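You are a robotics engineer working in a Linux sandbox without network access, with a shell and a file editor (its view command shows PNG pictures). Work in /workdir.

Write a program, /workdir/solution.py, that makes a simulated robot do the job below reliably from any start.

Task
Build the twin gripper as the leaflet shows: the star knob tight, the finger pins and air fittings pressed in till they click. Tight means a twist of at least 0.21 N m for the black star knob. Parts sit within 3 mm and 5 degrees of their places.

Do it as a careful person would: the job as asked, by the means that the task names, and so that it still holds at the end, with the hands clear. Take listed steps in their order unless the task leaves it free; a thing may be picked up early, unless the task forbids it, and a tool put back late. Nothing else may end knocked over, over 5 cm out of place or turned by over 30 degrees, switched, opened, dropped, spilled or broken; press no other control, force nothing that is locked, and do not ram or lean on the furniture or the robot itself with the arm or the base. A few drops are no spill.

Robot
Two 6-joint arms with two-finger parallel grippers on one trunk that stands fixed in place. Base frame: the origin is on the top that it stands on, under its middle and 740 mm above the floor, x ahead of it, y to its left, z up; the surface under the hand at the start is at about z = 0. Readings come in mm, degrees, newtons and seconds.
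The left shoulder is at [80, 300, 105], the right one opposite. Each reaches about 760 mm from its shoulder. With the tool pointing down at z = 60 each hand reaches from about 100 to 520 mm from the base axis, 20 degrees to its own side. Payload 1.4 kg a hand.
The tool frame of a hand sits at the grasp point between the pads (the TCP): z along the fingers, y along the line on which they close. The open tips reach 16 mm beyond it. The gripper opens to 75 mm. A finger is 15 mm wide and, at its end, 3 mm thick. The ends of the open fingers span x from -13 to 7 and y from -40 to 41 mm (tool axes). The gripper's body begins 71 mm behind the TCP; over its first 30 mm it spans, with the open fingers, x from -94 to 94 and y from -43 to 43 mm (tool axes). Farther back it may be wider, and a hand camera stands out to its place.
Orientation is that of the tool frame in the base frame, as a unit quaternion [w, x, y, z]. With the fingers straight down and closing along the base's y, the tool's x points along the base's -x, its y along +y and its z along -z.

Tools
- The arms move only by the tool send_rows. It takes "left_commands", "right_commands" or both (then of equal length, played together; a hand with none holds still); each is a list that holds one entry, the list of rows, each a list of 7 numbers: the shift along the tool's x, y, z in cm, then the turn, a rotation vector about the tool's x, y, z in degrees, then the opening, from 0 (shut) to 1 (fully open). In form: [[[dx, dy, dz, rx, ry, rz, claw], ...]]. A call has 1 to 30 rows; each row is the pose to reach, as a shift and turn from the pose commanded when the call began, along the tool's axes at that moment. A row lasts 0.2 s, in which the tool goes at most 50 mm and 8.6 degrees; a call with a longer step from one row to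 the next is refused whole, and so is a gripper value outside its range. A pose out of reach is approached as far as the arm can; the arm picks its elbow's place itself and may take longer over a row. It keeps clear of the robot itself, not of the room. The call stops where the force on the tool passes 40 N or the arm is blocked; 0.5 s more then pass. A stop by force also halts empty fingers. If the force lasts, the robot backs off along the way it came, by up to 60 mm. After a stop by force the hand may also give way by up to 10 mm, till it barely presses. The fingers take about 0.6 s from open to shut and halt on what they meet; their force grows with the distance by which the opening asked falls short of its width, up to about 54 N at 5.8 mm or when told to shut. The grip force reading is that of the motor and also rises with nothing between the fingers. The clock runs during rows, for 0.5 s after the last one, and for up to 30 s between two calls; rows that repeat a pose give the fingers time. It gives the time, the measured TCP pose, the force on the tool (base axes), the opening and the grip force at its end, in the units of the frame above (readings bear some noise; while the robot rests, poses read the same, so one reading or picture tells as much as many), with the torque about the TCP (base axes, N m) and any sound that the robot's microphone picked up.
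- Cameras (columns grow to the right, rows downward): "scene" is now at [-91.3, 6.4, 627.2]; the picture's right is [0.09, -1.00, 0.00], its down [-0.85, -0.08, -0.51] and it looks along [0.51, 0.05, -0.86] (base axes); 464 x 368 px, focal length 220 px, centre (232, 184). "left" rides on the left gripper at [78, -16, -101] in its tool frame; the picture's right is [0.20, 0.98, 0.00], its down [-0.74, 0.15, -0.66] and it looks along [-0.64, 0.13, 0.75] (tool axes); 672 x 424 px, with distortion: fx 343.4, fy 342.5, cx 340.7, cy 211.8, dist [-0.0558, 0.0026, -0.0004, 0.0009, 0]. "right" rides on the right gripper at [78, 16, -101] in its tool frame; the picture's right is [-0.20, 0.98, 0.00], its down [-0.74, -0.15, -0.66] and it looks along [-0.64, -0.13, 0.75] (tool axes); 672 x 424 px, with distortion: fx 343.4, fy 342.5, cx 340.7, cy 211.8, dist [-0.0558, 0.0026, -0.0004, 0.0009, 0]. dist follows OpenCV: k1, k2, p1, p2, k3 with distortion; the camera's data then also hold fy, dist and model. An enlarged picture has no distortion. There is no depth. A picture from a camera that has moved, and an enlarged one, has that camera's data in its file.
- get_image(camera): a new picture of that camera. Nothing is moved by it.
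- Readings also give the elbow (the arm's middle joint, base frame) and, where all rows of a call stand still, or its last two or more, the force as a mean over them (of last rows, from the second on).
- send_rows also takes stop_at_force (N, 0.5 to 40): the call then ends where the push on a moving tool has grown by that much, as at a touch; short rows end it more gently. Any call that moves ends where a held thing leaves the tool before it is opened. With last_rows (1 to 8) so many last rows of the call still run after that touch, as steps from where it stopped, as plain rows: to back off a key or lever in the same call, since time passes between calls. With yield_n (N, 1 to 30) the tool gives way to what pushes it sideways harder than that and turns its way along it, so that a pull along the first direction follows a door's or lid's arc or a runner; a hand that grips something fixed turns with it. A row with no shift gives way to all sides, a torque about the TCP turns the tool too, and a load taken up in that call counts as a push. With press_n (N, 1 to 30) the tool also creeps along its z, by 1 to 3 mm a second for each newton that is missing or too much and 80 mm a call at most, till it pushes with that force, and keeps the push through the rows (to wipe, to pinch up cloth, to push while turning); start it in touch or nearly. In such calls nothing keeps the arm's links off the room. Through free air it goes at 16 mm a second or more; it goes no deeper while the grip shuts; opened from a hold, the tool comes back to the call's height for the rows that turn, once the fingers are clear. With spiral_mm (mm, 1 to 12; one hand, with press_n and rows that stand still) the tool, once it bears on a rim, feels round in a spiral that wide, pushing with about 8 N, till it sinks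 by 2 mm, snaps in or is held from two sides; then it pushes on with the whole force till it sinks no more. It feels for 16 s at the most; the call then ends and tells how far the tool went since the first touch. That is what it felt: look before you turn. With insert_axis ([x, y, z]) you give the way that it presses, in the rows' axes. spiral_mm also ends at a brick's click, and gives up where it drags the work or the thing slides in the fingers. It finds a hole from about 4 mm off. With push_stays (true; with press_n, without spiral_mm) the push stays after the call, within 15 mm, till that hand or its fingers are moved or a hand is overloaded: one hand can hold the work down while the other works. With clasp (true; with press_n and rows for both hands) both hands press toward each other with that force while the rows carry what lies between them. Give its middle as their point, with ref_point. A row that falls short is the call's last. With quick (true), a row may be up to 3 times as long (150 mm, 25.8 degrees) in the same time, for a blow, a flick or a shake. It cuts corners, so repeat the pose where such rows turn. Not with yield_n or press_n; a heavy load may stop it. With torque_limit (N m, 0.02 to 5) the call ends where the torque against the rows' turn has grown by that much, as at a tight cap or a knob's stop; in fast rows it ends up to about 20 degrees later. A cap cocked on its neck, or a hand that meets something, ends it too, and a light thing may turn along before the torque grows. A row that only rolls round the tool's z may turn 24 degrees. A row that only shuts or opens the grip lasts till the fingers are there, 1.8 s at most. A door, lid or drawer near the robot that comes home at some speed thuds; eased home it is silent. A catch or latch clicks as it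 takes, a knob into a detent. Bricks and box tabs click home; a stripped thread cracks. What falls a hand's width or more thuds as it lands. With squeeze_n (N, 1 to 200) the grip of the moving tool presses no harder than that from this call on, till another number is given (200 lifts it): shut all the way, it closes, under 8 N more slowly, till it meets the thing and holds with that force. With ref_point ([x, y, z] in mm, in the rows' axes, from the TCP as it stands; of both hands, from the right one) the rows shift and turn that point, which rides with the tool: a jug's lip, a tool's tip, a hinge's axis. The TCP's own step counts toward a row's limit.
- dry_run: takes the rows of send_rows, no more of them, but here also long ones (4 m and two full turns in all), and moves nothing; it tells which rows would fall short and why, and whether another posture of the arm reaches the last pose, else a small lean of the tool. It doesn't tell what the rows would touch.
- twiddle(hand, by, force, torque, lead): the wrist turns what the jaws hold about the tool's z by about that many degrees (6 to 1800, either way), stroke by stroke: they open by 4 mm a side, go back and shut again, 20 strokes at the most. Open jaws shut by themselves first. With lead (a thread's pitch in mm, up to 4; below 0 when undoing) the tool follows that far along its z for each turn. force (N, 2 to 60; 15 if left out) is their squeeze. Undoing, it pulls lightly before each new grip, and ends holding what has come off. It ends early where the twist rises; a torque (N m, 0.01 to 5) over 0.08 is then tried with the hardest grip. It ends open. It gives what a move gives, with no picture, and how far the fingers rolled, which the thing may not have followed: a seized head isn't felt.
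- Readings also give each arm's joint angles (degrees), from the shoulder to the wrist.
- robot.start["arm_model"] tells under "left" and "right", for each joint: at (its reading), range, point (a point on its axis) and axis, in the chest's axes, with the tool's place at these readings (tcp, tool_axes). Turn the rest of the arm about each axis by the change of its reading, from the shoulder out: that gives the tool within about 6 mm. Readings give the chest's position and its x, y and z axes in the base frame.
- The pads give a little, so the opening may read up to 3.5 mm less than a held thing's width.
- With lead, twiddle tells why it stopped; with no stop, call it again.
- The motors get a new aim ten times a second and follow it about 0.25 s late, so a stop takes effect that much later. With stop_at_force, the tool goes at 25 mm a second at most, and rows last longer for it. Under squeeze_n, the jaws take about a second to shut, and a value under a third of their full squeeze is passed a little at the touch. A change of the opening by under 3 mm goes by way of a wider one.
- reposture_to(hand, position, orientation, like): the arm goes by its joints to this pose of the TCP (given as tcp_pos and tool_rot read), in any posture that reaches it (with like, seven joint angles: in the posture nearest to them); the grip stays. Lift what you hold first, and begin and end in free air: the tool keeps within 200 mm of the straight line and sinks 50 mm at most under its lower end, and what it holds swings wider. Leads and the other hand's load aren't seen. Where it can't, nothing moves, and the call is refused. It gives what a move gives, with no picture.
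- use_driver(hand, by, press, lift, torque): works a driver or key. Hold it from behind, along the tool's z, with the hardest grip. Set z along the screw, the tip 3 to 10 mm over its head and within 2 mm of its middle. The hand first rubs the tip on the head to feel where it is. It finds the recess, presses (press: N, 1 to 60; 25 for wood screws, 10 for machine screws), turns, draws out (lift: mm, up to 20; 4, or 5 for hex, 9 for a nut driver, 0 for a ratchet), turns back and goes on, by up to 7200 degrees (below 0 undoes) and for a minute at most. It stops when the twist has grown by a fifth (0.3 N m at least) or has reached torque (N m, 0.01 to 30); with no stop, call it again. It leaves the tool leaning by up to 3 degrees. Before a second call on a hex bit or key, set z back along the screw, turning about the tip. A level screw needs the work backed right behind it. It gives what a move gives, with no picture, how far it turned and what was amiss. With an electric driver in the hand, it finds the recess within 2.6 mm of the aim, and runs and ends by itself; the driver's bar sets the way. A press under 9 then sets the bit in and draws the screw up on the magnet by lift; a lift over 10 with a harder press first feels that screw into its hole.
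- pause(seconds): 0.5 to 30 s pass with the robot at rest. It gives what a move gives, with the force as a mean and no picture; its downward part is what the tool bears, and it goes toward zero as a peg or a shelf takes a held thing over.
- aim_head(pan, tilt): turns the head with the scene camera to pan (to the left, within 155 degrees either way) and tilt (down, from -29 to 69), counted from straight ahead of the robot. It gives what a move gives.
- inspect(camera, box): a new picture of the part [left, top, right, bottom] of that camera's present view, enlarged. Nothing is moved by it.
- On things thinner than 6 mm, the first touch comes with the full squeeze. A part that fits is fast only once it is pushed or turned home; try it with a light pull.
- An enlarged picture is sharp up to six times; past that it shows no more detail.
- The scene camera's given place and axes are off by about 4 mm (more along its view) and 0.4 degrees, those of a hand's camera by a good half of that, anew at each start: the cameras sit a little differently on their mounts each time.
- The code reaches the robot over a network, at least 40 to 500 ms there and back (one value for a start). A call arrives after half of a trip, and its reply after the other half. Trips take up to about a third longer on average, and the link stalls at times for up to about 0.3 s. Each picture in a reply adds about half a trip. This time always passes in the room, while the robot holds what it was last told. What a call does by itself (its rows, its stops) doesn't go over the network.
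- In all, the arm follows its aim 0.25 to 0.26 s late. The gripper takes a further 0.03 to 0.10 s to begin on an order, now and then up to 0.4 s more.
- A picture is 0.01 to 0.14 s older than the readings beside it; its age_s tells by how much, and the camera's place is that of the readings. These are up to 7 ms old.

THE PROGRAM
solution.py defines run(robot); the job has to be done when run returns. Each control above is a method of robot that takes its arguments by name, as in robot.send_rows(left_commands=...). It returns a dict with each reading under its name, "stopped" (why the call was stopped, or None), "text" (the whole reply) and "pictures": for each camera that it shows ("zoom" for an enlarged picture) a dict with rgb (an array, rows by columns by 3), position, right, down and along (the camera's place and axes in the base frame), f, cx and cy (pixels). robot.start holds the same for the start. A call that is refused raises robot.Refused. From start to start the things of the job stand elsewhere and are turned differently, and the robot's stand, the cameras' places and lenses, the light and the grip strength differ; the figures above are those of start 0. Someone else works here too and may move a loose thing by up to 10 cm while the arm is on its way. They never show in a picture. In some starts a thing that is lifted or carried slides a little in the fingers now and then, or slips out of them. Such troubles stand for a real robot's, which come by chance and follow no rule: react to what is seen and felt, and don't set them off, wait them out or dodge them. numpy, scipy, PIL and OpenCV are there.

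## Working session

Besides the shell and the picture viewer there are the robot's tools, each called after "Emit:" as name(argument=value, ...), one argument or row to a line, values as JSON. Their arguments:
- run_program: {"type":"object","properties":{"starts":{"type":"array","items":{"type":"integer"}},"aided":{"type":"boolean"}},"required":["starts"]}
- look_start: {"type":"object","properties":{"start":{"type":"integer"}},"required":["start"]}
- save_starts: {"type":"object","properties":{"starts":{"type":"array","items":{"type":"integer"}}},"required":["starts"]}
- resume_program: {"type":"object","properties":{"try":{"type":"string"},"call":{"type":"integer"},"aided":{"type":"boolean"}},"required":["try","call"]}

Start 0 reads:
time_s: 0.0
left_tcp_pos: [393.3, 296.8, 111.6]
left_tool_rot: [-0.019, -0.001, 1.0, -0.002]
left_wrist_force: [-0.2, -0.1, 0.0]
left_torque: [0.01, -0.02, 0.0]
left_grip_width: 75.1
left_finger_force: 0.0
left_joint angles: [0.4, 25.7, 0.0, 76.5, 80.1, 89.8, 0.5]
left_elbow: [194.0, 298.9, 343.1]
right_tcp_pos: [396.7, -296.9, 118.6]
right_tool_rot: [-0.018, -0.001, 1.0, 0.002]
right_wrist_force: [-0.5, 0.7, 0.4]
right_torque: [0.02, 0.01, 0.01]
right_grip_width: 75.1
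right_finger_force: 0.1
right_joint angles: [0.4, 26.5, 0.0, 73.6, 82.0, 89.8, 0.3]
right_elbow: [198.0, -298.9, 340.9]
chest position: [-0.3, 0.1, 105.0]
chest axes: [[1.0, 0.0, 0.0], [0.0, 1.0, 0.0], [0.0, 0.0, 1.0]]
head pan, tilt: [5.3, 59.1]
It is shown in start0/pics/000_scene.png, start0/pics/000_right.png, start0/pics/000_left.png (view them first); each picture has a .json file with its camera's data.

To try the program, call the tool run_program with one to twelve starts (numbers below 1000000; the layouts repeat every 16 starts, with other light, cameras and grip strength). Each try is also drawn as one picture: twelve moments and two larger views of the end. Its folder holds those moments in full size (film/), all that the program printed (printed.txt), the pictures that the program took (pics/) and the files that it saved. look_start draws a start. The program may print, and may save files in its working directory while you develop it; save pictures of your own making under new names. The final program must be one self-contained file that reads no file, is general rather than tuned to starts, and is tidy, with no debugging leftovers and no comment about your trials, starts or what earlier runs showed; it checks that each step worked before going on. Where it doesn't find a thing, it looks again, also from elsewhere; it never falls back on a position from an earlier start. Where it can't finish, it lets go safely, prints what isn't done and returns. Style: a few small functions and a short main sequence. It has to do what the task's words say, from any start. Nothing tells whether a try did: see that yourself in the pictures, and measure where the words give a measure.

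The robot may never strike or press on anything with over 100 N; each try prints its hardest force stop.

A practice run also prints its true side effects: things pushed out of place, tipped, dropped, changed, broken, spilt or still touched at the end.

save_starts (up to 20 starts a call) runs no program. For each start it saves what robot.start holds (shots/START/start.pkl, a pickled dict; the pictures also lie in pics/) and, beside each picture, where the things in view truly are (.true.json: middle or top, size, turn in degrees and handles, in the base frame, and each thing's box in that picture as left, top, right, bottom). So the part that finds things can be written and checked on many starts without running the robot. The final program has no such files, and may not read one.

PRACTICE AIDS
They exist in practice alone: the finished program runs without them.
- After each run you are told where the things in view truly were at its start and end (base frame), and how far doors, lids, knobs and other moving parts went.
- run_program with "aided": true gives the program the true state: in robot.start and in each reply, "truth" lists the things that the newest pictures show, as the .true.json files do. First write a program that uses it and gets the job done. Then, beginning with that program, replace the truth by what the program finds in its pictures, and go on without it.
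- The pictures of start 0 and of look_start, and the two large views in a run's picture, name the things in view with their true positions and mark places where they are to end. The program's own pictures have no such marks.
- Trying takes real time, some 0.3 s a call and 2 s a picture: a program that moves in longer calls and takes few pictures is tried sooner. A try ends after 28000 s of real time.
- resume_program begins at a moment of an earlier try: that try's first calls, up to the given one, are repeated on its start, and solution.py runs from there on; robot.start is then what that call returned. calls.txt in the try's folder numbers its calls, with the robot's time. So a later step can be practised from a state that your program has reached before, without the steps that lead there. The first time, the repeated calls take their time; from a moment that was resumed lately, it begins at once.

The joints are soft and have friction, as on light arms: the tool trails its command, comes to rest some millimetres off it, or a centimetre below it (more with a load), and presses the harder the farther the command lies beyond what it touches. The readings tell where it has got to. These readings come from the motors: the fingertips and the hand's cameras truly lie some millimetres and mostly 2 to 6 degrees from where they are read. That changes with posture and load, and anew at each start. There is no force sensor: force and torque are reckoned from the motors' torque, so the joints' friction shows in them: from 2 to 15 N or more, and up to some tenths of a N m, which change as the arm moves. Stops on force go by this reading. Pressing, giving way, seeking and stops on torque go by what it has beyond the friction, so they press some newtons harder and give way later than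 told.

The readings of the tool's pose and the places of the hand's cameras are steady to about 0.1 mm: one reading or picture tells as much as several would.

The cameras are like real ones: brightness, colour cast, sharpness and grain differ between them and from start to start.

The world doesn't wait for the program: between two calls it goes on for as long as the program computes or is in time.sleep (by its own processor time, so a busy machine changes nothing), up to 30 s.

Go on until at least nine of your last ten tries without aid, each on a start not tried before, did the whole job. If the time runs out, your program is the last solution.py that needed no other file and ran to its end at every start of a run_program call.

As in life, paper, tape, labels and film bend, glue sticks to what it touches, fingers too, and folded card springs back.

```bash
cd /workdir; ls -laR . | head -50; cat start0/pics/*.json; nproc; free -g; python3 -c "import cv2, numpy, scipy; print(cv2.__version__, numpy.__version__, scipy.__version__)"
```

```text
.:
total 16
drwxr-xr-x  4 agent agent 4096 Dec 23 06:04 .
drwxr-xr-x 22 root  root  4096 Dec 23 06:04 ..
drwxr-xr-x  2 agent agent 4096 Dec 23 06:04 pics
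drwxr-xr-x  3 agent agent 4096 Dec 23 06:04 start0

./pics:
total 8
drwxr-xr-x 2 agent agent 4096 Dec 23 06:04 .
drwxr-xr-x 4 agent agent 4096 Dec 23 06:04 ..

./start0:
total 12
drwxr-xr-x 3 agent agent 4096 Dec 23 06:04 .
drwxr-xr-x 4 agent agent 4096 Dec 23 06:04 ..
drwxr-xr-x 2 agent agent 4096 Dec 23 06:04 pics

./start0/pics:
total 976
drwxr-xr-x 2 agent agent   4096 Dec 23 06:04 .
drwxr-xr-x 3 agent agent   4096 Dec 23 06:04 ..
-rw-r--r-- 1 agent agent    273 Jan  1  1970 000_left.json
-rw-r--r-- 1 agent agent 292728 Jan  1  1970 000_left.png
-rw-r--r-- 1 agent agent    277 Jan  1  1970 000_right.json
-rw-r--r-- 1 agent agent 414116 Jan  1  1970 000_right.png
-rw-r--r-- 1 agent agent    192 Jan  1  1970 000_scene.json
-rw-r--r-- 1 agent agent 264768 Jan  1  1970 000_scene.png
{"position": [318.5, 280.6, 215.6], "right": [-0.2027, 0.9792, 0.0041], "down": [0.764, 0.1555, 0.6261], "along": [0.6125, 0.1301, -0.7797], "f": 343.4, "cx": 340.7, "cy": 211.8, "fy": 342.5, "dist": [-0.0558, 0.0026, -0.0004, 0.0009, 0], "model": "radial", "age_s": 0.024}{"position": [322.0, -280.6, 223.2], "right": [0.2031, 0.9792, -0.0044], "down": [0.7628, -0.1554, 0.6276], "along": [0.6139, -0.1309, -0.7785], "f": 343.4, "cx": 340.7, "cy": 211.8, "fy": 342.5, "dist": [-0.0558, 0.0026, -0.0004, 0.0009, 0], "model": "radial", "age_s": 0.034}{"position": [-91.3, 6.4, 627.2], "right": [0.0927, -0.9957, 0.0], "down": [-0.8547, -0.0796, -0.513], "along": [0.5108, 0.0476, -0.8584], "f": 219.6, "cx": 232.0, "cy": 184.0, "age_s": 0.036}2
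               total        used        free      shared  buff/cache   available
Mem:               3           0           3           0           0           3
Swap:              0           0           0
4.12.0 2.3.5 1.16.1
```

View /workdir/start0/pics/000_scene.png

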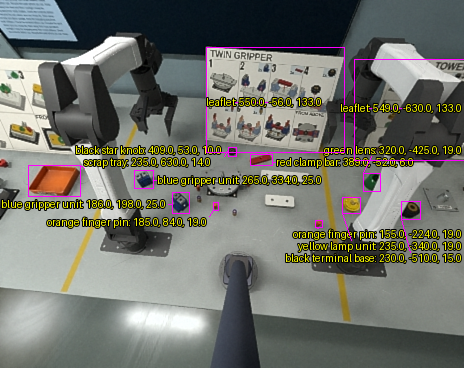

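View /workdir/start0/pics/000_right.png

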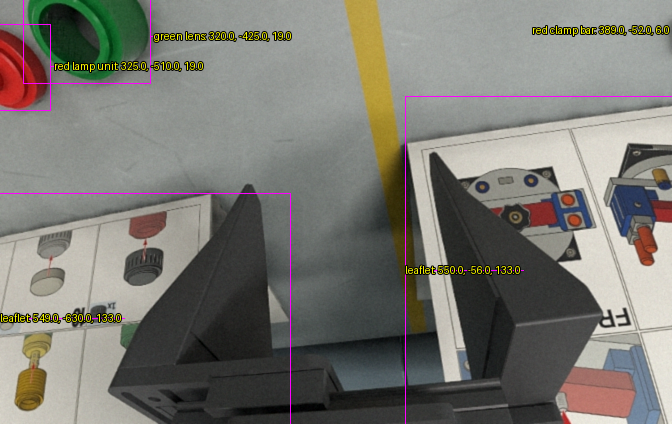

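View /workdir/start0/pics/000_left.png

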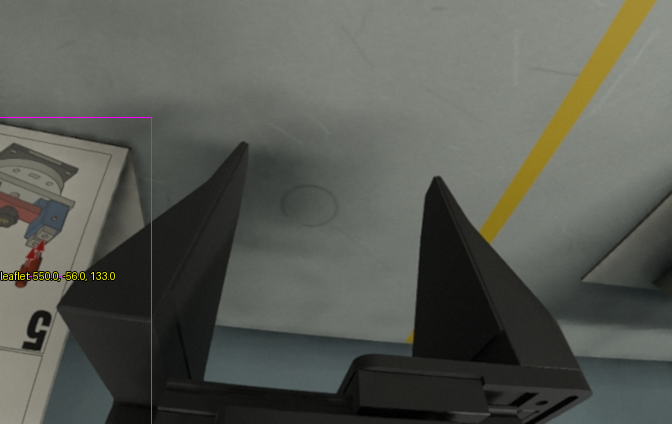

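Emit:
save_starts(
  starts=[0,1,2,3,4,5,6,7,8,9,10,11,12,13,14,15],
)

```text
shots/0: start.pkl, pics/000_scene.true.json, pics/000_right.true.json, pics/000_left.true.json
shots/1: start.pkl, pics/000_scene.true.json, pics/000_right.true.json, pics/000_left.true.json
shots/2: start.pkl, pics/000_scene.true.json, pics/000_right.true.json, pics/000_left.true.json
shots/3: start.pkl, pics/000_scene.true.json, pics/000_right.true.json, pics/000_left.true.json
shots/4: start.pkl, pics/000_scene.true.json, pics/000_right.true.json, pics/000_left.true.json
shots/5: start.pkl, pics/000_scene.true.json, pics/000_right.true.json, pics/000_left.true.json
shots/6: start.pkl, pics/000_scene.true.json, pics/000_right.true.json, pics/000_left.true.json
shots/7: start.pkl, pics/000_scene.true.json, pics/000_right.true.json, pics/000_left.true.json
shots/8: start.pkl, pics/000_scene.true.json, pics/000_right.true.json, pics/000_left.true.json
shots/9: start.pkl, pics/000_scene.true.json, pics/000_right.true.json, pics/000_left.true.json
shots/10: start.pkl, pics/000_scene.true.json, pics/000_right.true.json, pics/000_left.true.json
shots/11: start.pkl, pics/000_scene.true.json, pics/000_right.true.json, pics/000_left.true.json
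shots/12: start.pkl, pics/000_scene.true.json, pics/000_right.true.json, pics/000_left.true.json
shots/13: start.pkl, pics/000_scene.true.json, pics/000_right.true.json, pics/000_left.true.json
shots/14: start.pkl, pics/000_scene.true.json, pics/000_right.true.json, pics/000_left.true.json
shots/15: start.pkl, pics/000_scene.true.json, pics/000_right.true.json, pics/000_left.true.json
```

```bash
cd /workdir; cat > solution.py <<'E'
import numpy as np, pickle
from PIL import Image
def run(robot):
    s=robot.start
    print({k:v for k,v in s.items() if k!='pictures'})
    r=robot.inspect(camera='scene', box=[200,40,350,150])
    print(r['text'])
    for b in ([205,55,275,105],[270,55,345,105],[205,100,275,150],[270,100,345,150],[180,160,260,225],[130,160,200,220],[210,140,290,200],[255,180,335,240]):
        r=robot.inspect(camera='scene', box=b)
    print({k:(v if k!='rgb' else v.shape) for k,v in r['pictures']['zoom'].items()})
E
```

```text
(no output)
```

Emit:
run_program(
  starts=[0],
  aided=true,
)

```text
start 0: the program ran to its end; ended at 5 s after 9 calls; force stops 0; side effects: none; picture: runs/002_start0/film.png
truly, at the start (base frame, mm): blue gripper unit middle [265.0, 334.0, 25.0], turned 36.0 degrees; blue gripper unit middle [186.0, 198.0, 25.0], turned 143.0 degrees; red clamp bar middle [389.0, -52.0, 6.0], turned -66.0 degrees; orange finger pin middle [185.0, 84.0, 19.0], turned 2.0 degrees; orange finger pin middle [155.0, -224.0, 19.0], turned -74.0 degrees; black star knob middle [409.0, 53.0, 10.0], turned -87.0 degrees; green lens middle [320.0, -425.0, 19.0], turned -90.0 degrees; yellow lamp unit middle [235.0, -340.0, 19.0], turned -90.0 degrees; red lamp unit middle [325.0, -510.0, 19.0], turned -90.0 degrees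; leaflet middle [550.0, -56.0, 133.0], turned -93.0 degrees; black terminal base middle [230.0, -510.0, 15.0], turned -90.0 degrees; leaflet middle [549.0, -630.0, 133.0], turned -90.0 degrees; scrap tray middle [235.0, 630.0, 14.0], turned -90.0 degrees
truly, at the end (base frame, mm): blue gripper unit middle [265.0, 334.0, 25.0], turned 36.0 degrees; blue gripper unit middle [186.0, 198.0, 25.0], turned 143.0 degrees; red clamp bar middle [389.0, -52.0, 6.0], turned -66.0 degrees; orange finger pin middle [185.0, 84.0, 19.0], turned 2.0 degrees; orange finger pin middle [155.0, -224.0, 19.0], turned -74.0 degrees; black star knob middle [409.0, 53.0, 10.0], turned -87.0 degrees; green lens middle [320.0, -425.0, 19.0], turned -90.0 degrees; yellow lamp unit middle [235.0, -340.0, 19.0], turned -90.0 degrees; red lamp unit middle [325.0, -510.0, 19.0], turned -90.0 degrees; leaflet middle [550.0, -56.0, 133.0], turned -93.0 degrees; black terminal base middle [230.0, -510.0, 15.0], turned -90.0 degrees; leaflet middle [549.0, -630.0, 133.0], turned -90.0 degrees; scrap tray middle [235.0, 630.0, 14.0], turned -90.0 degrees
0, -340.0, 19.0], 'size': [50.0, 50.0, 38.0], 'yaw': -90.0, 'tilt': 0, 'foot_top_z': [0.0, 38.0]}, {'name': 'red lamp unit', 'centre': [325.0, -510.0, 19.0], 'size': [50.0, 50.0, 38.0], 'yaw': -90.0, 'tilt': 0, 'foot_top_z': [0.0, 38.0]}, {'name': 'leaflet', 'centre': [550.0, -56.0, 133.0], 'size': [420.0, 193.0, 265.0], 'yaw': -93.0, 'tilt': 0, 'foot_top_z': [0.0, 265.0]}, {'name': 'black terminal base', 'centre': [230.0, -510.0, 15.0], 'size': [50.0, 50.0, 29.0], 'yaw': -90.0, 'tilt': 0, 'foot_top_z': [0.0, 29.0]}, {'name': 'leaflet', 'centre': [549.0, -630.0, 133.0], 'size': [420.0, 193.0, 265.0], 'yaw': -90.0, 'tilt': 0, 'foot_top_z': [0.0, 265.0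]}, {'name': 'scrap tray', 'centre': [235.0, 630.0, 14.0], 'size': [120.0, 100.0, 28.0], 'yaw': -90.0, 'tilt': 0, 'foot_top_z': [0.0, 28.0]}], 'arm_model': {'left': {'at': [0.4, 25.69, 0.0, 76.45, 80.07, 89.77, 0.46], 'range': [[-148.0, 173.0], [-88.0, 118.0], [0.0, 0.0], [2.0, 175.0], [-88.0, 88.0], [2.0, 178.0], [-118.0, 118.0]], 'point': [[60.0, 300.0, -40.9], [80.0, 299.8, 0.0], [80.0, 299.8, 0.0], [194.4, 299.0, 237.9], [446.6, 297.3, 245.1], [483.2, 297.0, 169.6], [442.3, 297.2, 135.8]], 'axis': [[0.0, 0.0, -1.0], [0.007, 1.0, 0.0], [0.0, 0.0, 0.0], [0.007, 1.0, 0.0], [0.007, 1.0, 0.0], [0.9992, -0.007, -0.0387], [0.0387, 0.0037, 0.9992]], 'slides': [False, False, False, False, False, False, False], 'tcp': [393.3, 296.7, 6.6], 'tool_axes': [[-0.9993, -0.001, 0.0387], [-0.0011, 1.0, -0.0037], [-0.0387, -0.0037, -0.9992]]}, 'right': {'at': [0.37, 26.52, 0.0, 73.62, 81.97, 89.78, 0.32], 'range': [[-148.0, 173.0], [-88.0, 118.0], [0.0, 0.0], [2.0, 175.0], [-88.0, 88.0], [2.0, 178.0], [-118.0, 118.0]], 'point': [[60.0, -300.0, -40.9], [80.0, -299.8, 0.0], [80.0, -299.8, 0.0], [197.9, -299.1, 236.3], [449.6, -297.5, 252.2], [486.4, -297.2, 176.8], [445.6, -297.4, 143.0]], 'axis': [[0.0, 0.0, 1.0], [-0.0065, 1.0, 0.0], [0.0, 0.0, 0.0], [-0.0065, 1.0, 0.0], [-0.0065, 1.0, 0.0], [-0.9993, -0.0065, 0.0368], [-0.0368, 0.0036, -0.9993]], 'slides': [False, False, False, False, False, False, False], 'tcp': [396.8, -296.9, 13.7], 'tool_axes': [[-0.9993, -0.0009, 0.0368], [-0.0007, 1.0, 0.0036], [-0.0368, 0.0036, -0.9993]]}}}
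3.09 times; it has an f, cx and cy of its own
{'position': array([-91.3,   6.4, 627.2]), 'right': array([ 0.0927, -0.9957,  0.    ]), 'down': array([-0.8547, -0.0796, -0.513 ]), 'along': array([ 0.5108,  0.0476, -0.8584]), 'f': 1273.7, 'cx': -133.4, 'cy': 33.2, 'age_s': 0.039, 'rgb': (368, 464, 3)}
```

```bash
cd /workdir; ls -R runs | head -50; cat runs/002_start0/calls.txt; cat runs/002_start0/printed.txt | head -c 6000; python3 -c "
import pickle
s=pickle.load(open('shots/0/start.pkl','rb'))
print(s.keys()); print(s['text'])
"
```

```text
runs:
002_start0

runs/002_start0:
calls.txt
film
film.png
pics
printed.txt
solution.py

runs/002_start0/film:
00_0s.png
01_0s.png
02_0s.png
03_0s.png
04_0s.png
05_0s.png
06_5s.png
07_5s.png
08_5s.png
09_5s.png
10_5s.png
11_5s.png

runs/002_start0/pics:
000_left.json
000_left.png
000_right.json
000_right.png
000_scene.json
000_scene.png
001_zoom.json
001_zoom.png
002_zoom.json
002_zoom.png
003_zoom.json
003_zoom.png
004_zoom.json
004_zoom.png
005_zoom.json
005_zoom.png
006_zoom.json
006_zoom.png
007_zoom.json
007_zoom.png
008_zoom.json
008_zoom.png
009_zoom.json
009_zoom.png
1 0.2 s inspect
2 0.8 s inspect
3 1.4 s inspect
4 2.0 s inspect
5 2.5 s inspect
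6 3.1 s inspect
7 3.7 s inspect
8 4.3 s inspect
9 5.0 s inspect
{'stopped': None, 'text': 'time_s: 0.0\nleft_tcp_pos: [393.3, 296.8, 111.6]\nleft_tool_rot: [-0.019, -0.001, 1.0, -0.002]\nleft_wrist_force: [-0.2, -0.1, 0.0]\nleft_torque: [0.01, -0.02, 0.0]\nleft_grip_width: 75.1\nleft_finger_force: 0.0\nleft_joint angles: [0.4, 25.7, 0.0, 76.5, 80.1, 89.8, 0.5]\nleft_elbow: [194.0, 298.9, 343.1]\nright_tcp_pos: [396.7, -296.9, 118.6]\nright_tool_rot: [-0.018, -0.001, 1.0, 0.002]\nright_wrist_force: [-0.5, 0.7, 0.4]\nright_torque: [0.02, 0.01, 0.01]\nright_grip_width: 75.1\nright_finger_force: 0.1\nright_joint angles: [0.4, 26.5, 0.0, 73.6, 82.0, 89.8, 0.3]\nright_elbow: [198.0, -298.9, 340.9]\nchest position: [-0.3, 0.1, 105.0]\nchest axes: [[1.0, 0.0, 0.0], [0.0, 1.0, 0.0], [0.0, 0.0, 1.0]]\nhead pan, tilt: [5.3, 59.1]', 'time_s': 0.0, 'left_tcp_pos': [393.3, 296.8, 111.6], 'left_tool_rot': [-0.019, -0.001, 1.0, -0.002], 'left_wrist_force': [-0.2, -0.1, 0.0], 'left_torque': [0.01, -0.02, 0.0], 'left_grip_width': 75.1, 'left_finger_force': 0.0, 'left_joint angles': [0.4, 25.7, 0.0, 76.5, 80.1, 89.8, 0.5], 'left_elbow': [194.0, 298.9, 343.1], 'right_tcp_pos': [396.7, -296.9, 118.6], 'right_tool_rot': [-0.018, -0.001, 1.0, 0.002], 'right_wrist_force': [-0.5, 0.7, 0.4], 'right_torque': [0.02, 0.01, 0.01], 'right_grip_width': 75.1, 'right_finger_force': 0.1, 'right_joint angles': [0.4, 26.5, 0.0, 73.6, 82.0, 89.8, 0.3], 'right_elbow': [198.0, -298.9, 340.9], 'chest position': [-0.3, 0.1, 105.0], 'chest axes': [[1.0, 0.0, 0.0], [0.0, 1.0, 0.0], [0.0, 0.0, 1.0]], 'head pan, tilt': [5.3, 59.1], 'truth': [{'name': 'blue gripper unit', 'centre': [265.0, 334.0, 25.0], 'size': [41.0, 40.0, 50.0], 'yaw': 36.0, 'tilt': 0, 'foot_top_z': [0.0, 50.0]}, {'name': 'blue gripper unit', 'centre':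 [186.0, 198.0, 25.0], 'size': [41.0, 40.0, 50.0], 'yaw': 143.0, 'tilt': 0, 'foot_top_z': [0.0, 50.0]}, {'name': 'red clamp bar', 'centre': [389.0, -52.0, 6.0], 'size': [78.0, 24.0, 11.0], 'yaw': -66.0, 'tilt': 0, 'foot_top_z': [0.0, 11.0]}, {'name': 'orange finger pin', 'centre': [185.0, 84.0, 19.0], 'size': [13.0, 13.0, 37.0], 'yaw': 2.0, 'tilt': 0, 'foot_top_z': [0.0, 37.0]}, {'name': 'orange finger pin', 'centre': [155.0, -224.0, 19.0], 'size': [13.0, 13.0, 37.0], 'yaw': -74.0, 'tilt': 0, 'foot_top_z': [0.0, 37.0]}, {'name': 'black star knob', 'centre': [409.0, 53.0, 10.0], 'size': [30.0, 30.0, 20.0], 'yaw': -87.0, 'tilt': 0, 'foot_top_z': [0.0, 20.0]}, {'name': 'green lens', 'centre': [320.0, -425.0, 19.0], 'size': [50.0, 50.0, 37.0], 'yaw': -90.0, 'tilt': 0, 'foot_top_z': [0.0, 37.0]}, {'name': 'yellow lamp unit', 'centre': [235.0, -340.0, 19.0], 'size': [50.0, 50.0, 38.0], 'yaw': -90.0, 'tilt': 0, 'foot_top_z': [0.0, 38.0]}, {'name': 'red lamp unit', 'centre': [325.0, -510.0, 19.0], 'size': [50.0, 50.0, 38.0], 'yaw': -90.0, 'tilt': 0, 'foot_top_z': [0.0, 38.0]}, {'name': 'leaflet', 'centre': [550.0, -56.0, 133.0], 'size': [420.0, 193.0, 265.0], 'yaw': -93.0, 'tilt': 0, 'foot_top_z': [0.0, 265.0]}, {'name': 'black terminal base', 'centre': [230.0, -510.0, 15.0], 'size': [50.0, 50.0, 29.0], 'yaw': -90.0, 'tilt': 0, 'foot_top_z': [0.0, 29.0]}, {'name': 'leaflet', 'centre': [549.0, -630.0, 133.0], 'size': [420.0, 193.0, 265.0], 'yaw': -90.0, 'tilt': 0, 'foot_top_z': [0.0, 265.0]}, {'name': 'scrap tray', 'centre': [235.0, 630.0, 14.0], 'size': [120.0, 100.0, 28.0], 'yaw': -90.0, 'tilt': 0, 'foot_top_z': [0.0, 28.0]}], 'arm_model': {'left': {'at': [0.4, 25.69, 0.0, 76.45, 80.07, 89.77, 0.46], 'range': [[-148.0, 173.0], [-88.0, 118.0], [0.0, 0.0], [2.0, 175.0], [-88.0, 88.0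], [2.0, 178.0], [-118.0, 118.0]], 'point': [[60.0, 300.0, -40.9], [80.0, 299.8, 0.0], [80.0, 299.8, 0.0], [194.4, 299.0, 237.9], [446.6, 297.3, 245.1], [483.2, 297.0, 169.6], [442.3, 297.2, 135.8]], 'axis': [[0.0, 0.0, -1.0], [0.007, 1.0, 0.0], [0.0, 0.0, 0.0], [0.007, 1.0, 0.0], [0.007, 1.0, 0.0], [0.9992, -0.007, -0.0387], [0.0387, 0.0037, 0.9992]], 'slides': [False, False, False, False, False, False, False], 'tcp': [393.3, 296.7, 6.6], 'tool_axes': [[-0.9993, -0.001, 0.0387], [-0.0011, 1.0, -0.0037], [-0.0387, -0.0037, -0.9992]]}, 'right': {'at': [0.37, 26.52, 0.0, 73.62, 81.97, 89.78, 0.32], 'range': [[-148.0, 173.0], [-88.0, 118.0], [0.0, 0.0], [2.0, 175.0], [-88.0, 88.0], [2.0, 178.0], [-118.0, 118.0]], 'point': [[60.0, -300.0, -40.9], [80.0, -299.8, 0.0], [80.0, -299.8, 0.0], [197.9, -299.1, 236.3], [449.6, -297.5, 252.2], [486.4, -297.2, 176.8], [445.6, -297.4, 143.0]], 'axis': [[0.0, 0.0, 1.0], [-0.0065, 1.0, 0.0], [0.0, 0.0, 0.0], [-0.0065, 1.0, 0.0], [-0.0065, 1.0, 0.0], [-0.9993, -0.0065, 0.0368], [-0.0368, 0.0036, -0.9993]], 'slides': [False, False, False, False, False, False, False], 'tcp': [396.8, -296.9, 13.7], 'tool_axes': [[-0.9993, -0.0009, 0.0368], [-0.0007, 1.0, 0.0036], [-0.0368, 0.0036, -0.9993]]}}}
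3.09 times; it has an f, cx and cy of its own
{'position': array([-91.3,   6.4, 627.2]), 'right': array([ 0.0927, -0.9957,  0.    ]), 'down': array([-0.8547, -0.0796, -0.513 ]), 'along': array([ 0.5108,  0.0476, -0.8584]), 'f': 1273.7, 'cx': -133.4, 'cy': 33.2, 'age_s': 0.039, 'rgb': (368, 464, 3)}
dict_keys(['stopped', 'text', 'time_s', 'left_tcp_pos', 'left_tool_rot', 'left_wrist_force', 'left_torque', 'left_grip_width', 'left_finger_force', 'left_joint angles', 'left_elbow', 'right_tcp_pos', 'right_tool_rot', 'right_wrist_force', 'right_torque', 'right_grip_width', 'right_finger_force', 'right_joint angles', 'right_elbow', 'chest position', 'chest axes', 'head pan, tilt', 'pictures', 'arm_model'])
time_s: 0.0
left_tcp_pos: [393.3, 296.8, 111.6]
left_tool_rot: [-0.019, -0.001, 1.0, -0.002]
left_wrist_force: [-0.2, -0.1, 0.0]
left_torque: [0.01, -0.02, 0.0]
left_grip_width: 75.1
left_finger_force: 0.0
left_joint angles: [0.4, 25.7, 0.0, 76.5, 80.1, 89.8, 0.5]
left_elbow: [194.0, 298.9, 343.1]
right_tcp_pos: [396.7, -296.9, 118.6]
right_tool_rot: [-0.018, -0.001, 1.0, 0.002]
right_wrist_force: [-0.5, 0.7, 0.4]
right_torque: [0.02, 0.01, 0.01]
right_grip_width: 75.1
right_finger_force: 0.1
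right_joint angles: [0.4, 26.5, 0.0, 73.6, 82.0, 89.8, 0.3]
right_elbow: [198.0, -298.9, 340.9]
chest position: [-0.3, 0.1, 105.0]
chest axes: [[1.0, 0.0, 0.0], [0.0, 1.0, 0.0], [0.0, 0.0, 1.0]]
head pan, tilt: [5.3, 59.1]
```

View /workdir/runs/002_start0/film.png

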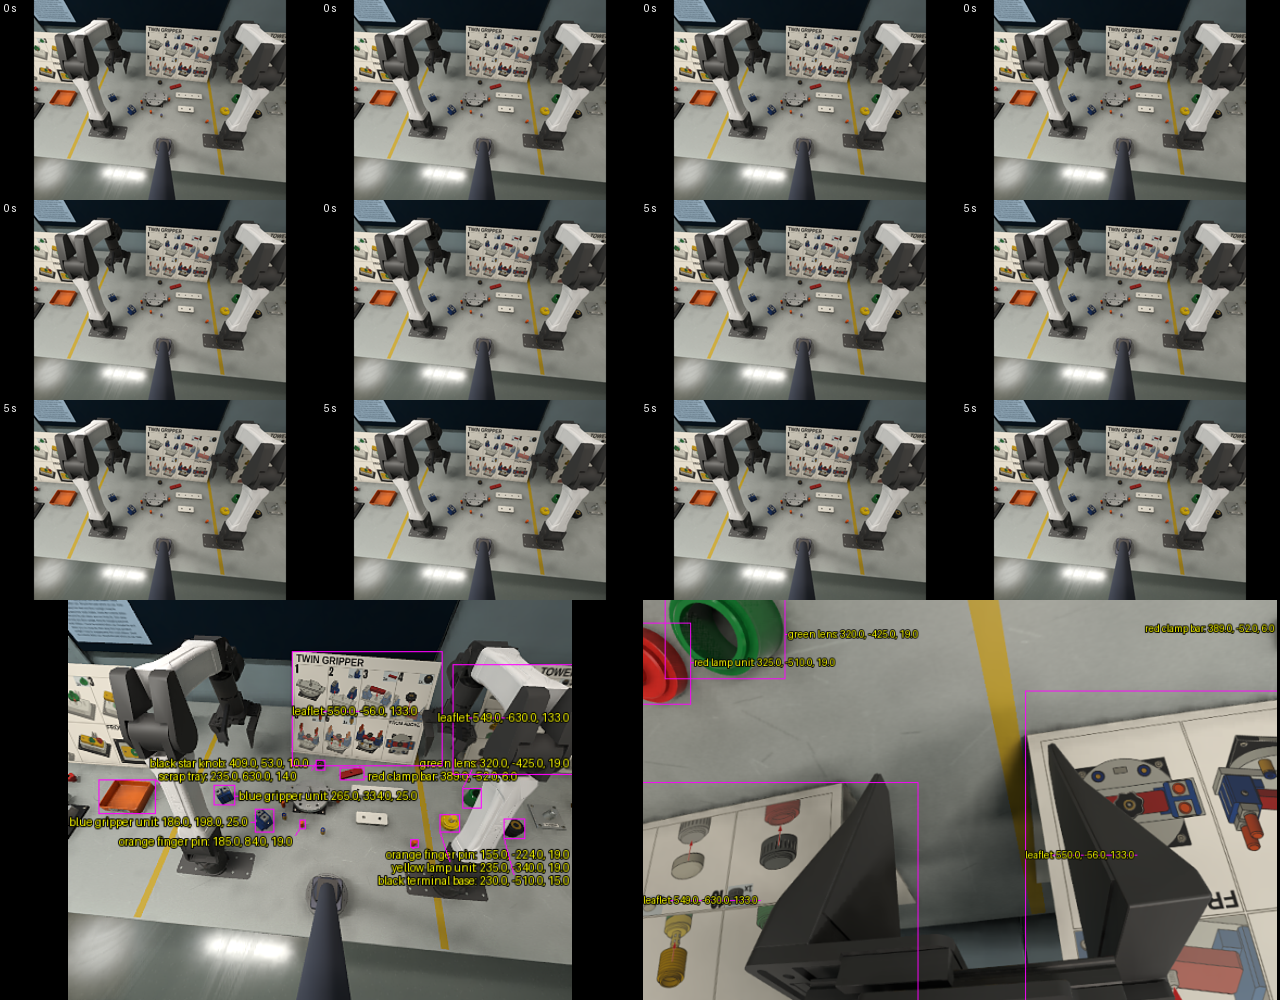

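```bash
cd /workdir; mkdir -p dev; cat > dev/mont.py <<'E'
import sys
from PIL import Image
def mont(files,out,cols=2,scale=1.0):
    ims=[Image.open(f).convert('RGB') for f in files]
    ims=[i.resize((int(i.width*scale),int(i.height*scale)),Image.LANCZOS) for i in ims]
    w=max(i.width for i in ims);h=max(i.height for i in ims)
    rows=(len(ims)+cols-1)//cols
    M=Image.new('RGB',(w*cols,h*rows))
    for k,i in enumerate(ims): M.paste(i,((k%cols)*w,(k//cols)*h))
    M.save(out)
if __name__=='__main__':
    mont(sys.argv[4:],sys.argv[1],int(sys.argv[2]),float(sys.argv[3]))
E
cd runs/002_start0/pics; python3 ../../../dev/mont.py /workdir/pics/a.png 2 1.6 002_zoom.png 003_zoom.png 004_zoom.png 005_zoom.png; python3 ../../../dev/mont.py /workdir/pics/b.png 2 1.6 006_zoom.png 007_zoom.png 008_zoom.png 009_zoom.png
```

```text
(no output)
```

View /workdir/pics/a.png

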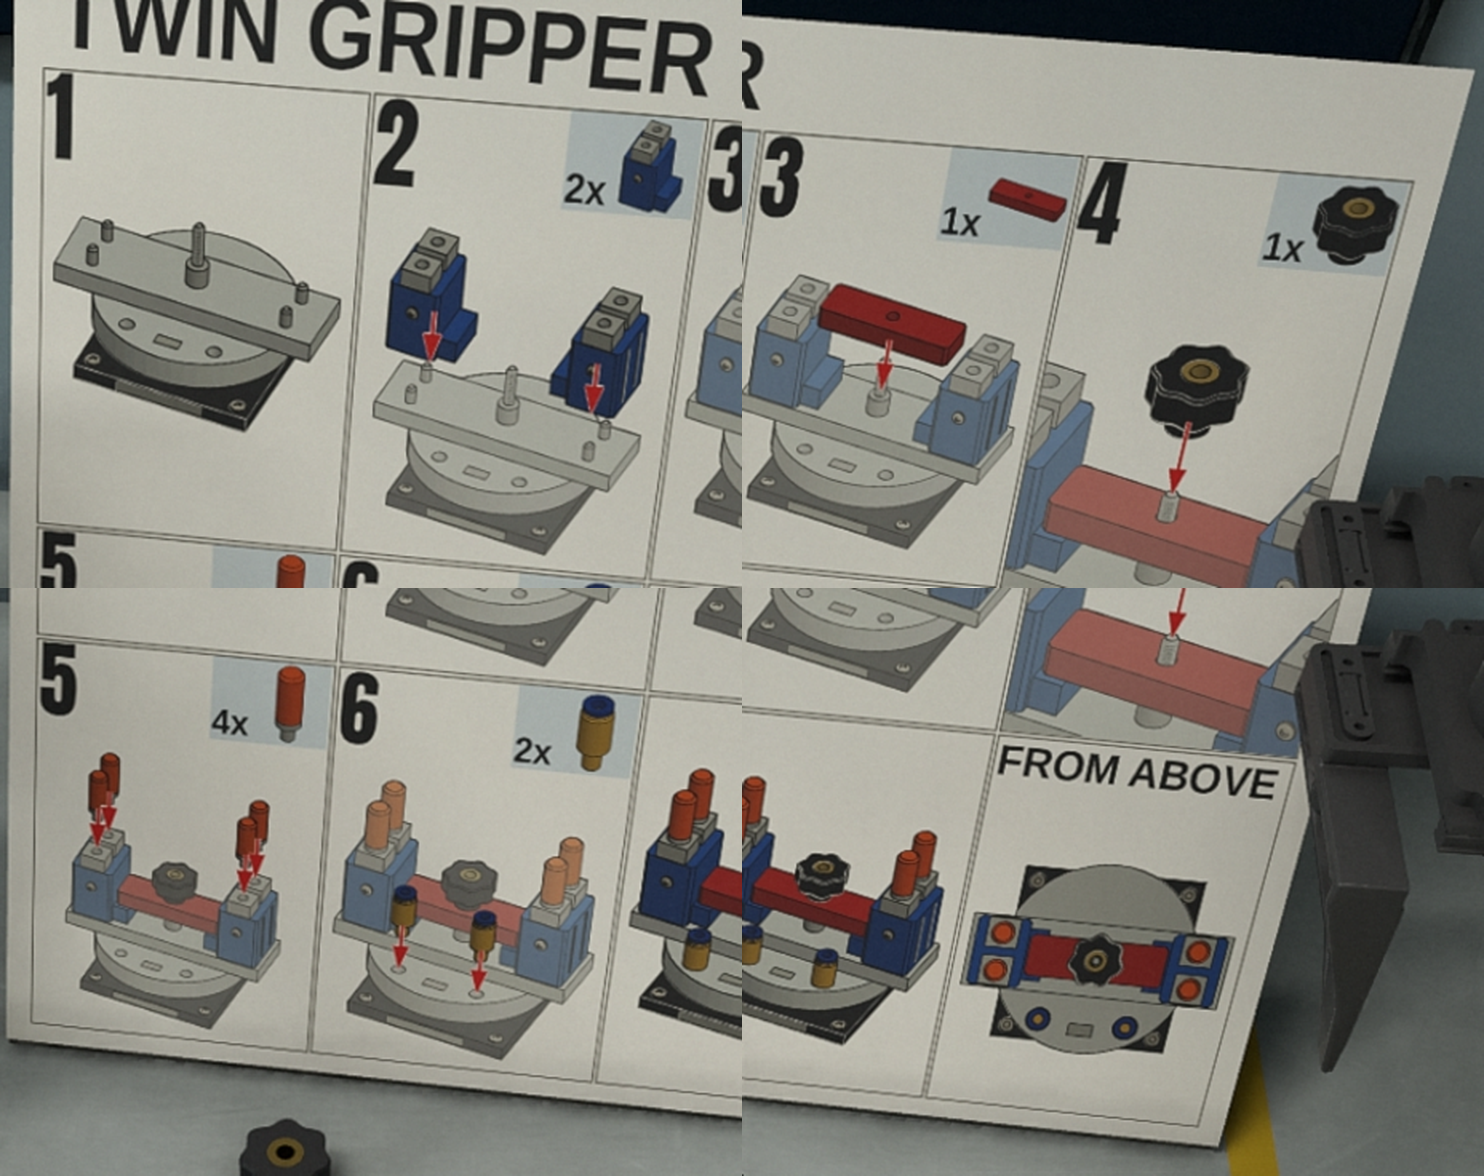

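View /workdir/pics/b.png

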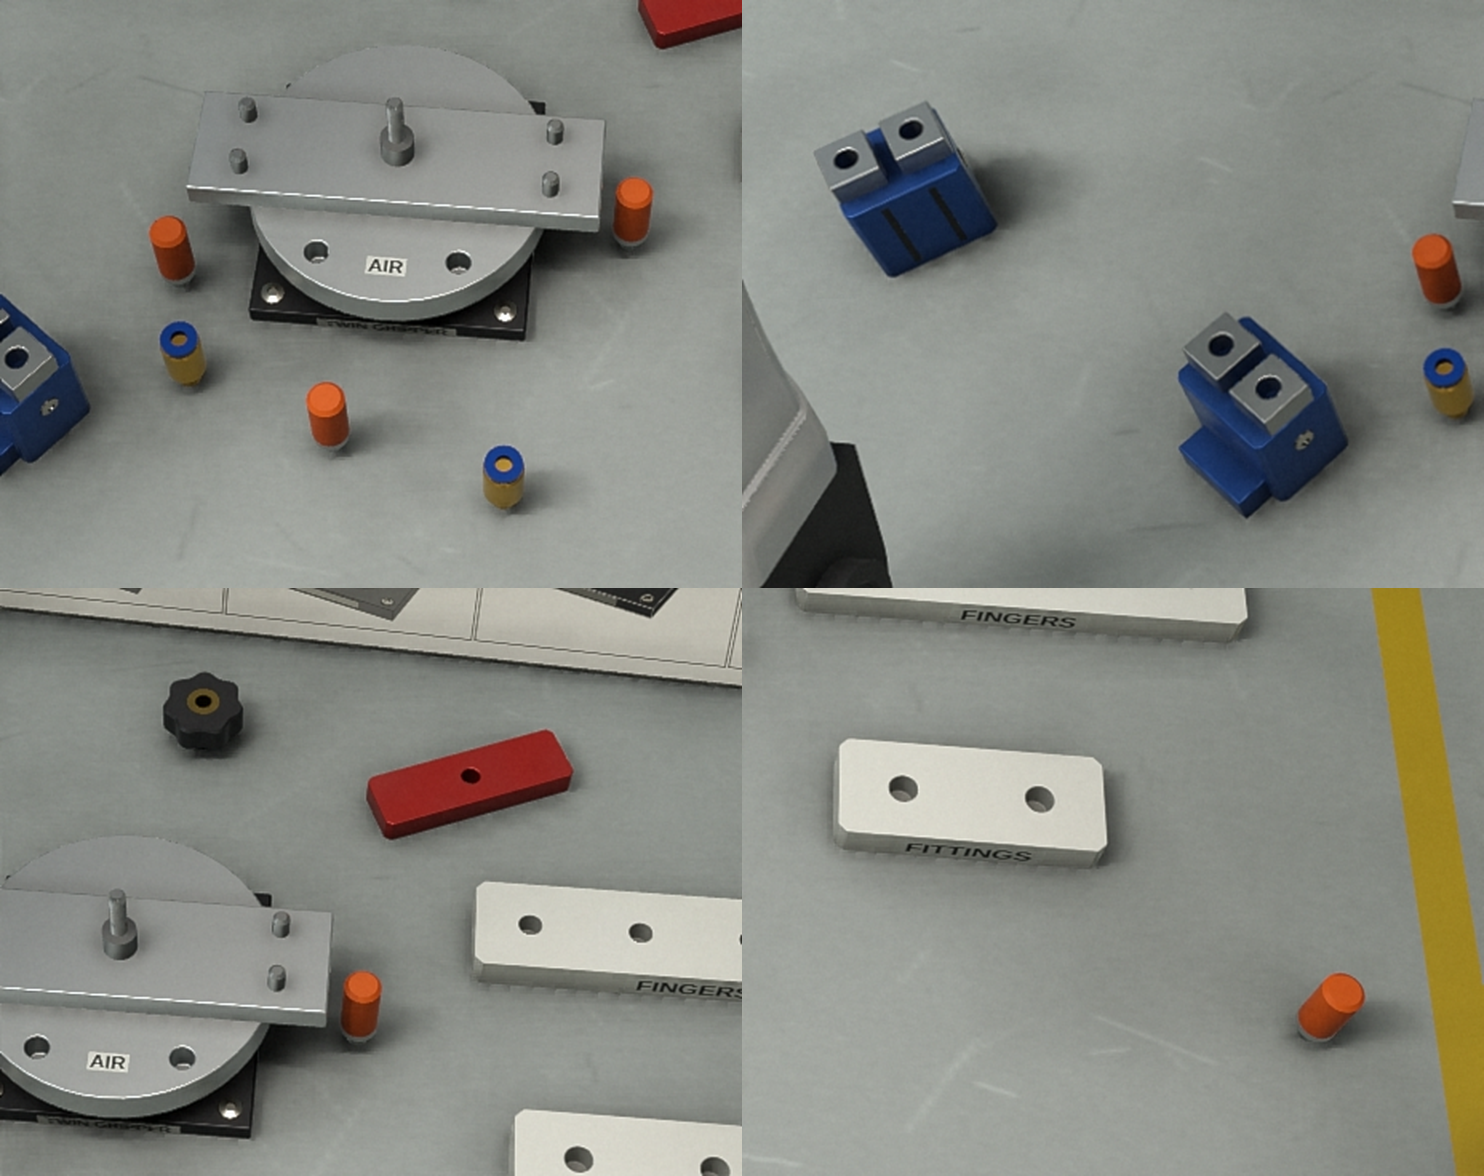

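```bash
cd /workdir; python3 - <<'E'
import pickle,json,numpy as np
from PIL import Image
M=Image.new('RGB',(4*440,4*280))
for i in range(16):
    s=pickle.load(open(f'shots/{i}/start.pkl','rb'))
    im=Image.fromarray(s['pictures']['scene']['rgb']).crop((120,110,340,250)).resize((440,280),Image.LANCZOS)
    M.paste(im,((i%4)*440,(i//4)*280))
    p=s['pictures']['scene']
    print(i,s['head pan, tilt'],p['position'],p['f'],s['left_tcp_pos'],s['right_tcp_pos'],s['chest position'])
    t=json.load(open(f'shots/{i}/pics/000_scene.true.json'))
    if i==0: print(t)
    things=t if isinstance(t,list) else t.get('things')
    print('   ',[(x['name'].split()[-1],x['centre'],x['yaw']) for x in things if x['name'].split()[0] in('blue','red','orange','black','brass','air') and 'lamp' not in x['name'] and 'terminal' not in x['name'] or x['name']=='leaflet' and abs(x['centre'][1])<300])
M.save('pics/a.png')
E
```

```text
0 [5.3, 59.1] [-91.3   6.4 627.2] 219.6 [393.3, 296.8, 111.6] [396.7, -296.9, 118.6] [-0.3, 0.1, 105.0]
{'time_s': 0.0, 'things': [{'name': 'blue gripper unit', 'centre': [265.0, 334.0, 25.0], 'size': [41.0, 40.0, 50.0], 'yaw': 36.0, 'tilt': 0, 'foot_top_z': [0.0, 50.0], 'box': [134, 170, 153, 188]}, {'name': 'blue gripper unit', 'centre': [186.0, 198.0, 25.0], 'size': [41.0, 40.0, 50.0], 'yaw': 143.0, 'tilt': 0, 'foot_top_z': [0.0, 50.0], 'box': [172, 192, 189, 213]}, {'name': 'red clamp bar', 'centre': [389.0, -52.0, 6.0], 'size': [78.0, 24.0, 11.0], 'yaw': -66.0, 'tilt': 0, 'foot_top_z': [0.0, 11.0], 'box': [250, 154, 272, 165]}, {'name': 'orange finger pin', 'centre': [185.0, 84.0, 19.0], 'size': [13.0, 13.0, 37.0], 'yaw': 2.0, 'tilt': 0, 'foot_top_z': [0.0, 37.0], 'box': [213, 202, 218, 210]}, {'name': 'orange finger pin', 'centre': [155.0, -224.0, 19.0], 'size':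 [13.0, 13.0, 37.0], 'yaw': -74.0, 'tilt': 0, 'foot_top_z': [0.0, 37.0], 'box': [315, 220, 322, 227]}, {'name': 'black star knob', 'centre': [409.0, 53.0, 10.0], 'size': [30.0, 30.0, 20.0], 'yaw': -87.0, 'tilt': 0, 'foot_top_z': [0.0, 20.0], 'box': [228, 147, 236, 156]}, {'name': 'green lens', 'centre': [320.0, -425.0, 19.0], 'size': [50.0, 50.0, 37.0], 'yaw': -90.0, 'tilt': 0, 'foot_top_z': [0.0, 37.0], 'box': [363, 173, 380, 191]}, {'name': 'yellow lamp unit', 'centre': [235.0, -340.0, 19.0], 'size': [50.0, 50.0, 38.0], 'yaw': -90.0, 'tilt': 0, 'foot_top_z': [0.0, 38.0], 'box': [342, 197, 360, 213]}, {'name': 'red lamp unit', 'centre': [325.0, -510.0, 19.0], 'size': [50.0, 50.0, 38.0], 'yaw': -90.0, 'tilt': 0, 'foot_top_z': [0.0, 38.0]}, {'name': 'leaflet', 'centre': [550.0, -56.0, 133.0], 'size': [420.0, 193.0, 265.0], 'yaw': -93.0, 'tilt': 0, 'foot_top_z': [0.0, 265.0], 'box': [206, 47, 344, 152]}, {'name': 'black terminal base', 'centre': [230.0, -510.0, 15.0], 'size': [50.0, 50.0, 29.0], 'yaw': -90.0, 'tilt': 0, 'foot_top_z': [0.0, 29.0], 'box': [401, 201, 420, 219]}, {'name': 'leaflet', 'centre': [549.0, -630.0, 133.0], 'size': [420.0, 193.0, 265.0], 'yaw': -90.0, 'tilt': 0, 'foot_top_z': [0.0, 265.0], 'box': [354, 59, 464, 160]}, {'name': 'scrap tray', 'centre': [235.0, 630.0, 14.0], 'size': [120.0, 100.0, 28.0], 'yaw': -90.0, 'tilt': 0, 'foot_top_z': [0.0, 28.0], 'box': [28, 165, 80, 196]}]}
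    [('unit', [265.0, 334.0, 25.0], 36.0), ('unit', [186.0, 198.0, 25.0], 143.0), ('pin', [185.0, 84.0, 19.0], 2.0), ('pin', [155.0, -224.0, 19.0], -74.0), ('knob', [409.0, 53.0, 10.0], -87.0), ('leaflet', [550.0, -56.0, 133.0], -93.0)]
1 [22.6, 54.1] [-91.8  28.4 634.7] 193.3 [397.0, 296.4, 110.8] [398.0, -297.1, 118.5] [0.2, -0.0, 104.9]
    [('unit', [262.0, 345.0, 25.0], 170.0), ('unit', [324.0, 212.0, 25.0], 152.0), ('knob', [233.0, 288.0, 10.0], -167.0), ('leaflet', [503.0, 111.0, 133.0], -91.0)]
2 [13.7, 64.5] [-100.    14.6  622.4] 193.3 [396.3, 296.4, 110.5] [397.2, -296.6, 118.7] [-0.2, 0.0, 105.0]
    [('unit', [396.0, 69.0, 25.0], -156.0), ('pin', [256.0, -241.0, 19.0], -71.0), ('pin', [283.0, -316.0, 19.0], 18.0), ('knob', [210.0, 158.0, 10.0], 177.0), ('fitting', [380.0, -140.0, 15.0], 175.0), ('leaflet', [561.0, -41.0, 133.0], -97.0)]
3 [0.0, 58.4] [-90.9  -0.  629.4] 183.0 [396.9, 296.2, 109.2] [396.8, -296.9, 118.0] [0.0, -0.1, 105.0]
    [('unit', [261.0, 222.0, 25.0], -159.0), ('unit', [422.0, -29.0, 25.0], -6.0), ('knob', [162.0, 48.0, 10.0], -63.0), ('leaflet', [576.0, 91.0, 133.0], -87.0)]
4 [10.7, 60.9] [-94.9  12.4 626.4] 194.2 [397.3, 296.5, 110.5] [397.0, -296.6, 119.3] [-0.1, 0.0, 105.1]
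    [('unit', [302.0, 74.0, 25.0], -105.0), ('unit', [274.0, 149.0, 25.0], 132.0), ('knob', [98.0, 33.0, 10.0], 26.0), ('leaflet', [573.0, -102.0, 133.0], -85.0)]
5 [15.8, 53.2] [-88.2  20.3 636. ] 179.1 [396.5, 296.9, 109.5] [397.7, -296.4, 117.4] [-0.0, -0.2, 105.0]
    [('unit', [246.0, 184.0, 25.0], 168.0), ('unit', [226.0, 355.0, 25.0], -122.0), ('pin', [448.0, -158.0, 19.0], -40.0), ('pin', [379.0, -108.0, 19.0], 80.0), ('knob', [61.0, 142.0, 10.0], -153.0), ('fitting', [433.0, 99.0, 15.0], -39.0), ('leaflet', [568.0, 140.0, 133.0], -90.0)]
6 [-1.2, 59.6] [-92.3  -1.4 628. ] 203.7 [394.0, 296.8, 104.6] [398.6, -296.8, 121.5] [0.0, -0.0, 104.9]
    [('unit', [392.0, 9.0, 25.0], -147.0), ('unit', [156.0, -7.0, 25.0], -166.0), ('pin', [401.0, 90.0, 19.0], 75.0), ('knob', [417.0, 239.0, 10.0], -177.0), ('leaflet', [570.0, 33.0, 133.0], -94.0)]
7 [-0.8, 64.0] [-97.5  -0.9 622.9] 185.1 [396.6, 296.4, 110.4] [397.4, -296.5, 118.8] [-0.1, -0.1, 104.8]
    [('unit', [378.0, 201.0, 25.0], -158.0), ('unit', [157.0, -109.0, 25.0], 93.0), ('pin', [397.0, -155.0, 19.0], 170.0), ('pin', [382.0, -117.0, 19.0], 115.0), ('knob', [44.0, -81.0, 10.0], -18.0), ('leaflet', [526.0, -94.0, 133.0], -89.0)]
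8 [18.6, 68.8] [-106.6   18.   618.1] 204.4 [396.3, 296.5, 134.7] [397.7, -297.0, 117.7] [0.1, 0.2, 105.0]
    [('unit', [190.0, 160.0, 25.0], 26.0), ('unit', [300.0, 256.0, 25.0], -165.0), ('pin', [222.0, -184.0, 19.0], -170.0), ('pin', [357.0, -162.0, 19.0], 119.0), ('knob', [117.0, 9.0, 10.0], 156.0), ('leaflet', [494.0, 72.0, 133.0], -91.0)]
9 [27.3, 53.6] [-94.   34.  635.4] 177.7 [393.6, 296.4, 110.4] [397.6, -297.0, 118.4] [0.0, 0.1, 105.0]
    [('unit', [421.0, 74.0, 25.0], -100.0), ('unit', [456.0, 323.0, 25.0], -72.0), ('leaflet', [585.0, 33.0, 133.0], -93.0)]
10 [23.9, 54.4] [-92.9  29.8 634.3] 184.3 [396.1, 296.7, 108.6] [399.1, -296.4, 117.2] [-0.1, -0.1, 105.2]
    [('unit', [97.0, 91.0, 25.0], 64.0), ('unit', [321.0, 469.0, 25.0], 123.0), ('pin', [464.0, -165.0, 19.0], 11.0), ('pin', [380.0, 201.0, 19.0], 19.0), ('knob', [456.0, 180.0, 10.0], 170.0), ('fitting', [375.0, 165.0, 15.0], -63.0), ('leaflet', [592.0, 61.0, 133.0], -90.0)]
11 [7.2, 59.7] [-92.9   8.5 627.8] 186.6 [396.4, 296.4, 110.1] [397.5, -296.6, 118.1] [-0.1, -0.1, 105.0]
    [('unit', [126.0, 132.0, 25.0], 26.0), ('unit', [336.0, 317.0, 25.0], -97.0), ('pin', [391.0, -165.0, 19.0], 173.0), ('knob', [268.0, 361.0, 10.0], -116.0), ('leaflet', [561.0, 236.0, 133.0], -85.0)]
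12 [7.5, 56.8] [-89.7   9.2 631.3] 180.5 [397.3, 296.5, 110.5] [397.6, -297.0, 118.7] [0.1, 0.0, 105.2]
    [('unit', [371.0, 209.0, 25.0], 83.0), ('unit', [250.0, 363.0, 25.0], 69.0), ('pin', [412.0, -197.0, 19.0], -123.0), ('pin', [421.0, -73.0, 19.0], 2.0), ('fitting', [372.0, -139.0, 15.0], -156.0), ('leaflet', [570.0, 137.0, 133.0], -87.0)]
13 [-2.5, 62.2] [-95.4  -2.8 624.9] 212.6 [397.7, 297.0, 109.7] [398.5, -296.8, 118.1] [0.1, 0.2, 105.0]
    [('unit', [309.0, 142.0, 25.0], -172.0), ('unit', [228.0, 102.0, 25.0], 99.0), ('pin', [447.0, -92.0, 19.0], 126.0), ('knob', [59.0, 107.0, 10.0], 119.0), ('leaflet', [586.0, 35.0, 133.0], -87.0)]
14 [-5.2, 61.6] [-94.9  -5.9 625.6] 216.4 [396.9, 296.5, 110.2] [396.9, -296.3, 118.9] [0.0, -0.1, 105.0]
    [('unit', [310.0, 96.0, 25.0], -71.0), ('unit', [109.0, 146.0, 25.0], -129.0), ('pin', [441.0, -337.0, 19.0], -92.0), ('pin', [212.0, -132.0, 19.0], 54.0), ('knob', [122.0, -34.0, 10.0], 22.0), ('fitting', [401.0, -254.0, 15.0], -156.0), ('leaflet', [588.0, -102.0, 133.0], -92.0)]
15 [0.4, 57.2] [-8.960e+01  6.000e-01  6.308e+02] 221.3 [397.4, 296.8, 109.3] [396.6, -297.0, 118.3] [0.1, -0.1, 105.0]
    [('unit', [262.0, 156.0, 25.0], -89.0), ('unit', [129.0, 51.0, 25.0], 115.0), ('pin', [298.0, -290.0, 19.0], -60.0), ('pin', [441.0, -78.0, 19.0], -169.0), ('pin', [307.0, -346.0, 19.0], 37.0), ('pin', [386.0, -180.0, 19.0], 127.0), ('knob', [161.0, 205.0, 10.0], -42.0), ('fitting', [145.0, -178.0, 15.0], 104.0), ('leaflet', [566.0, -81.0, 133.0], -90.0)]
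```

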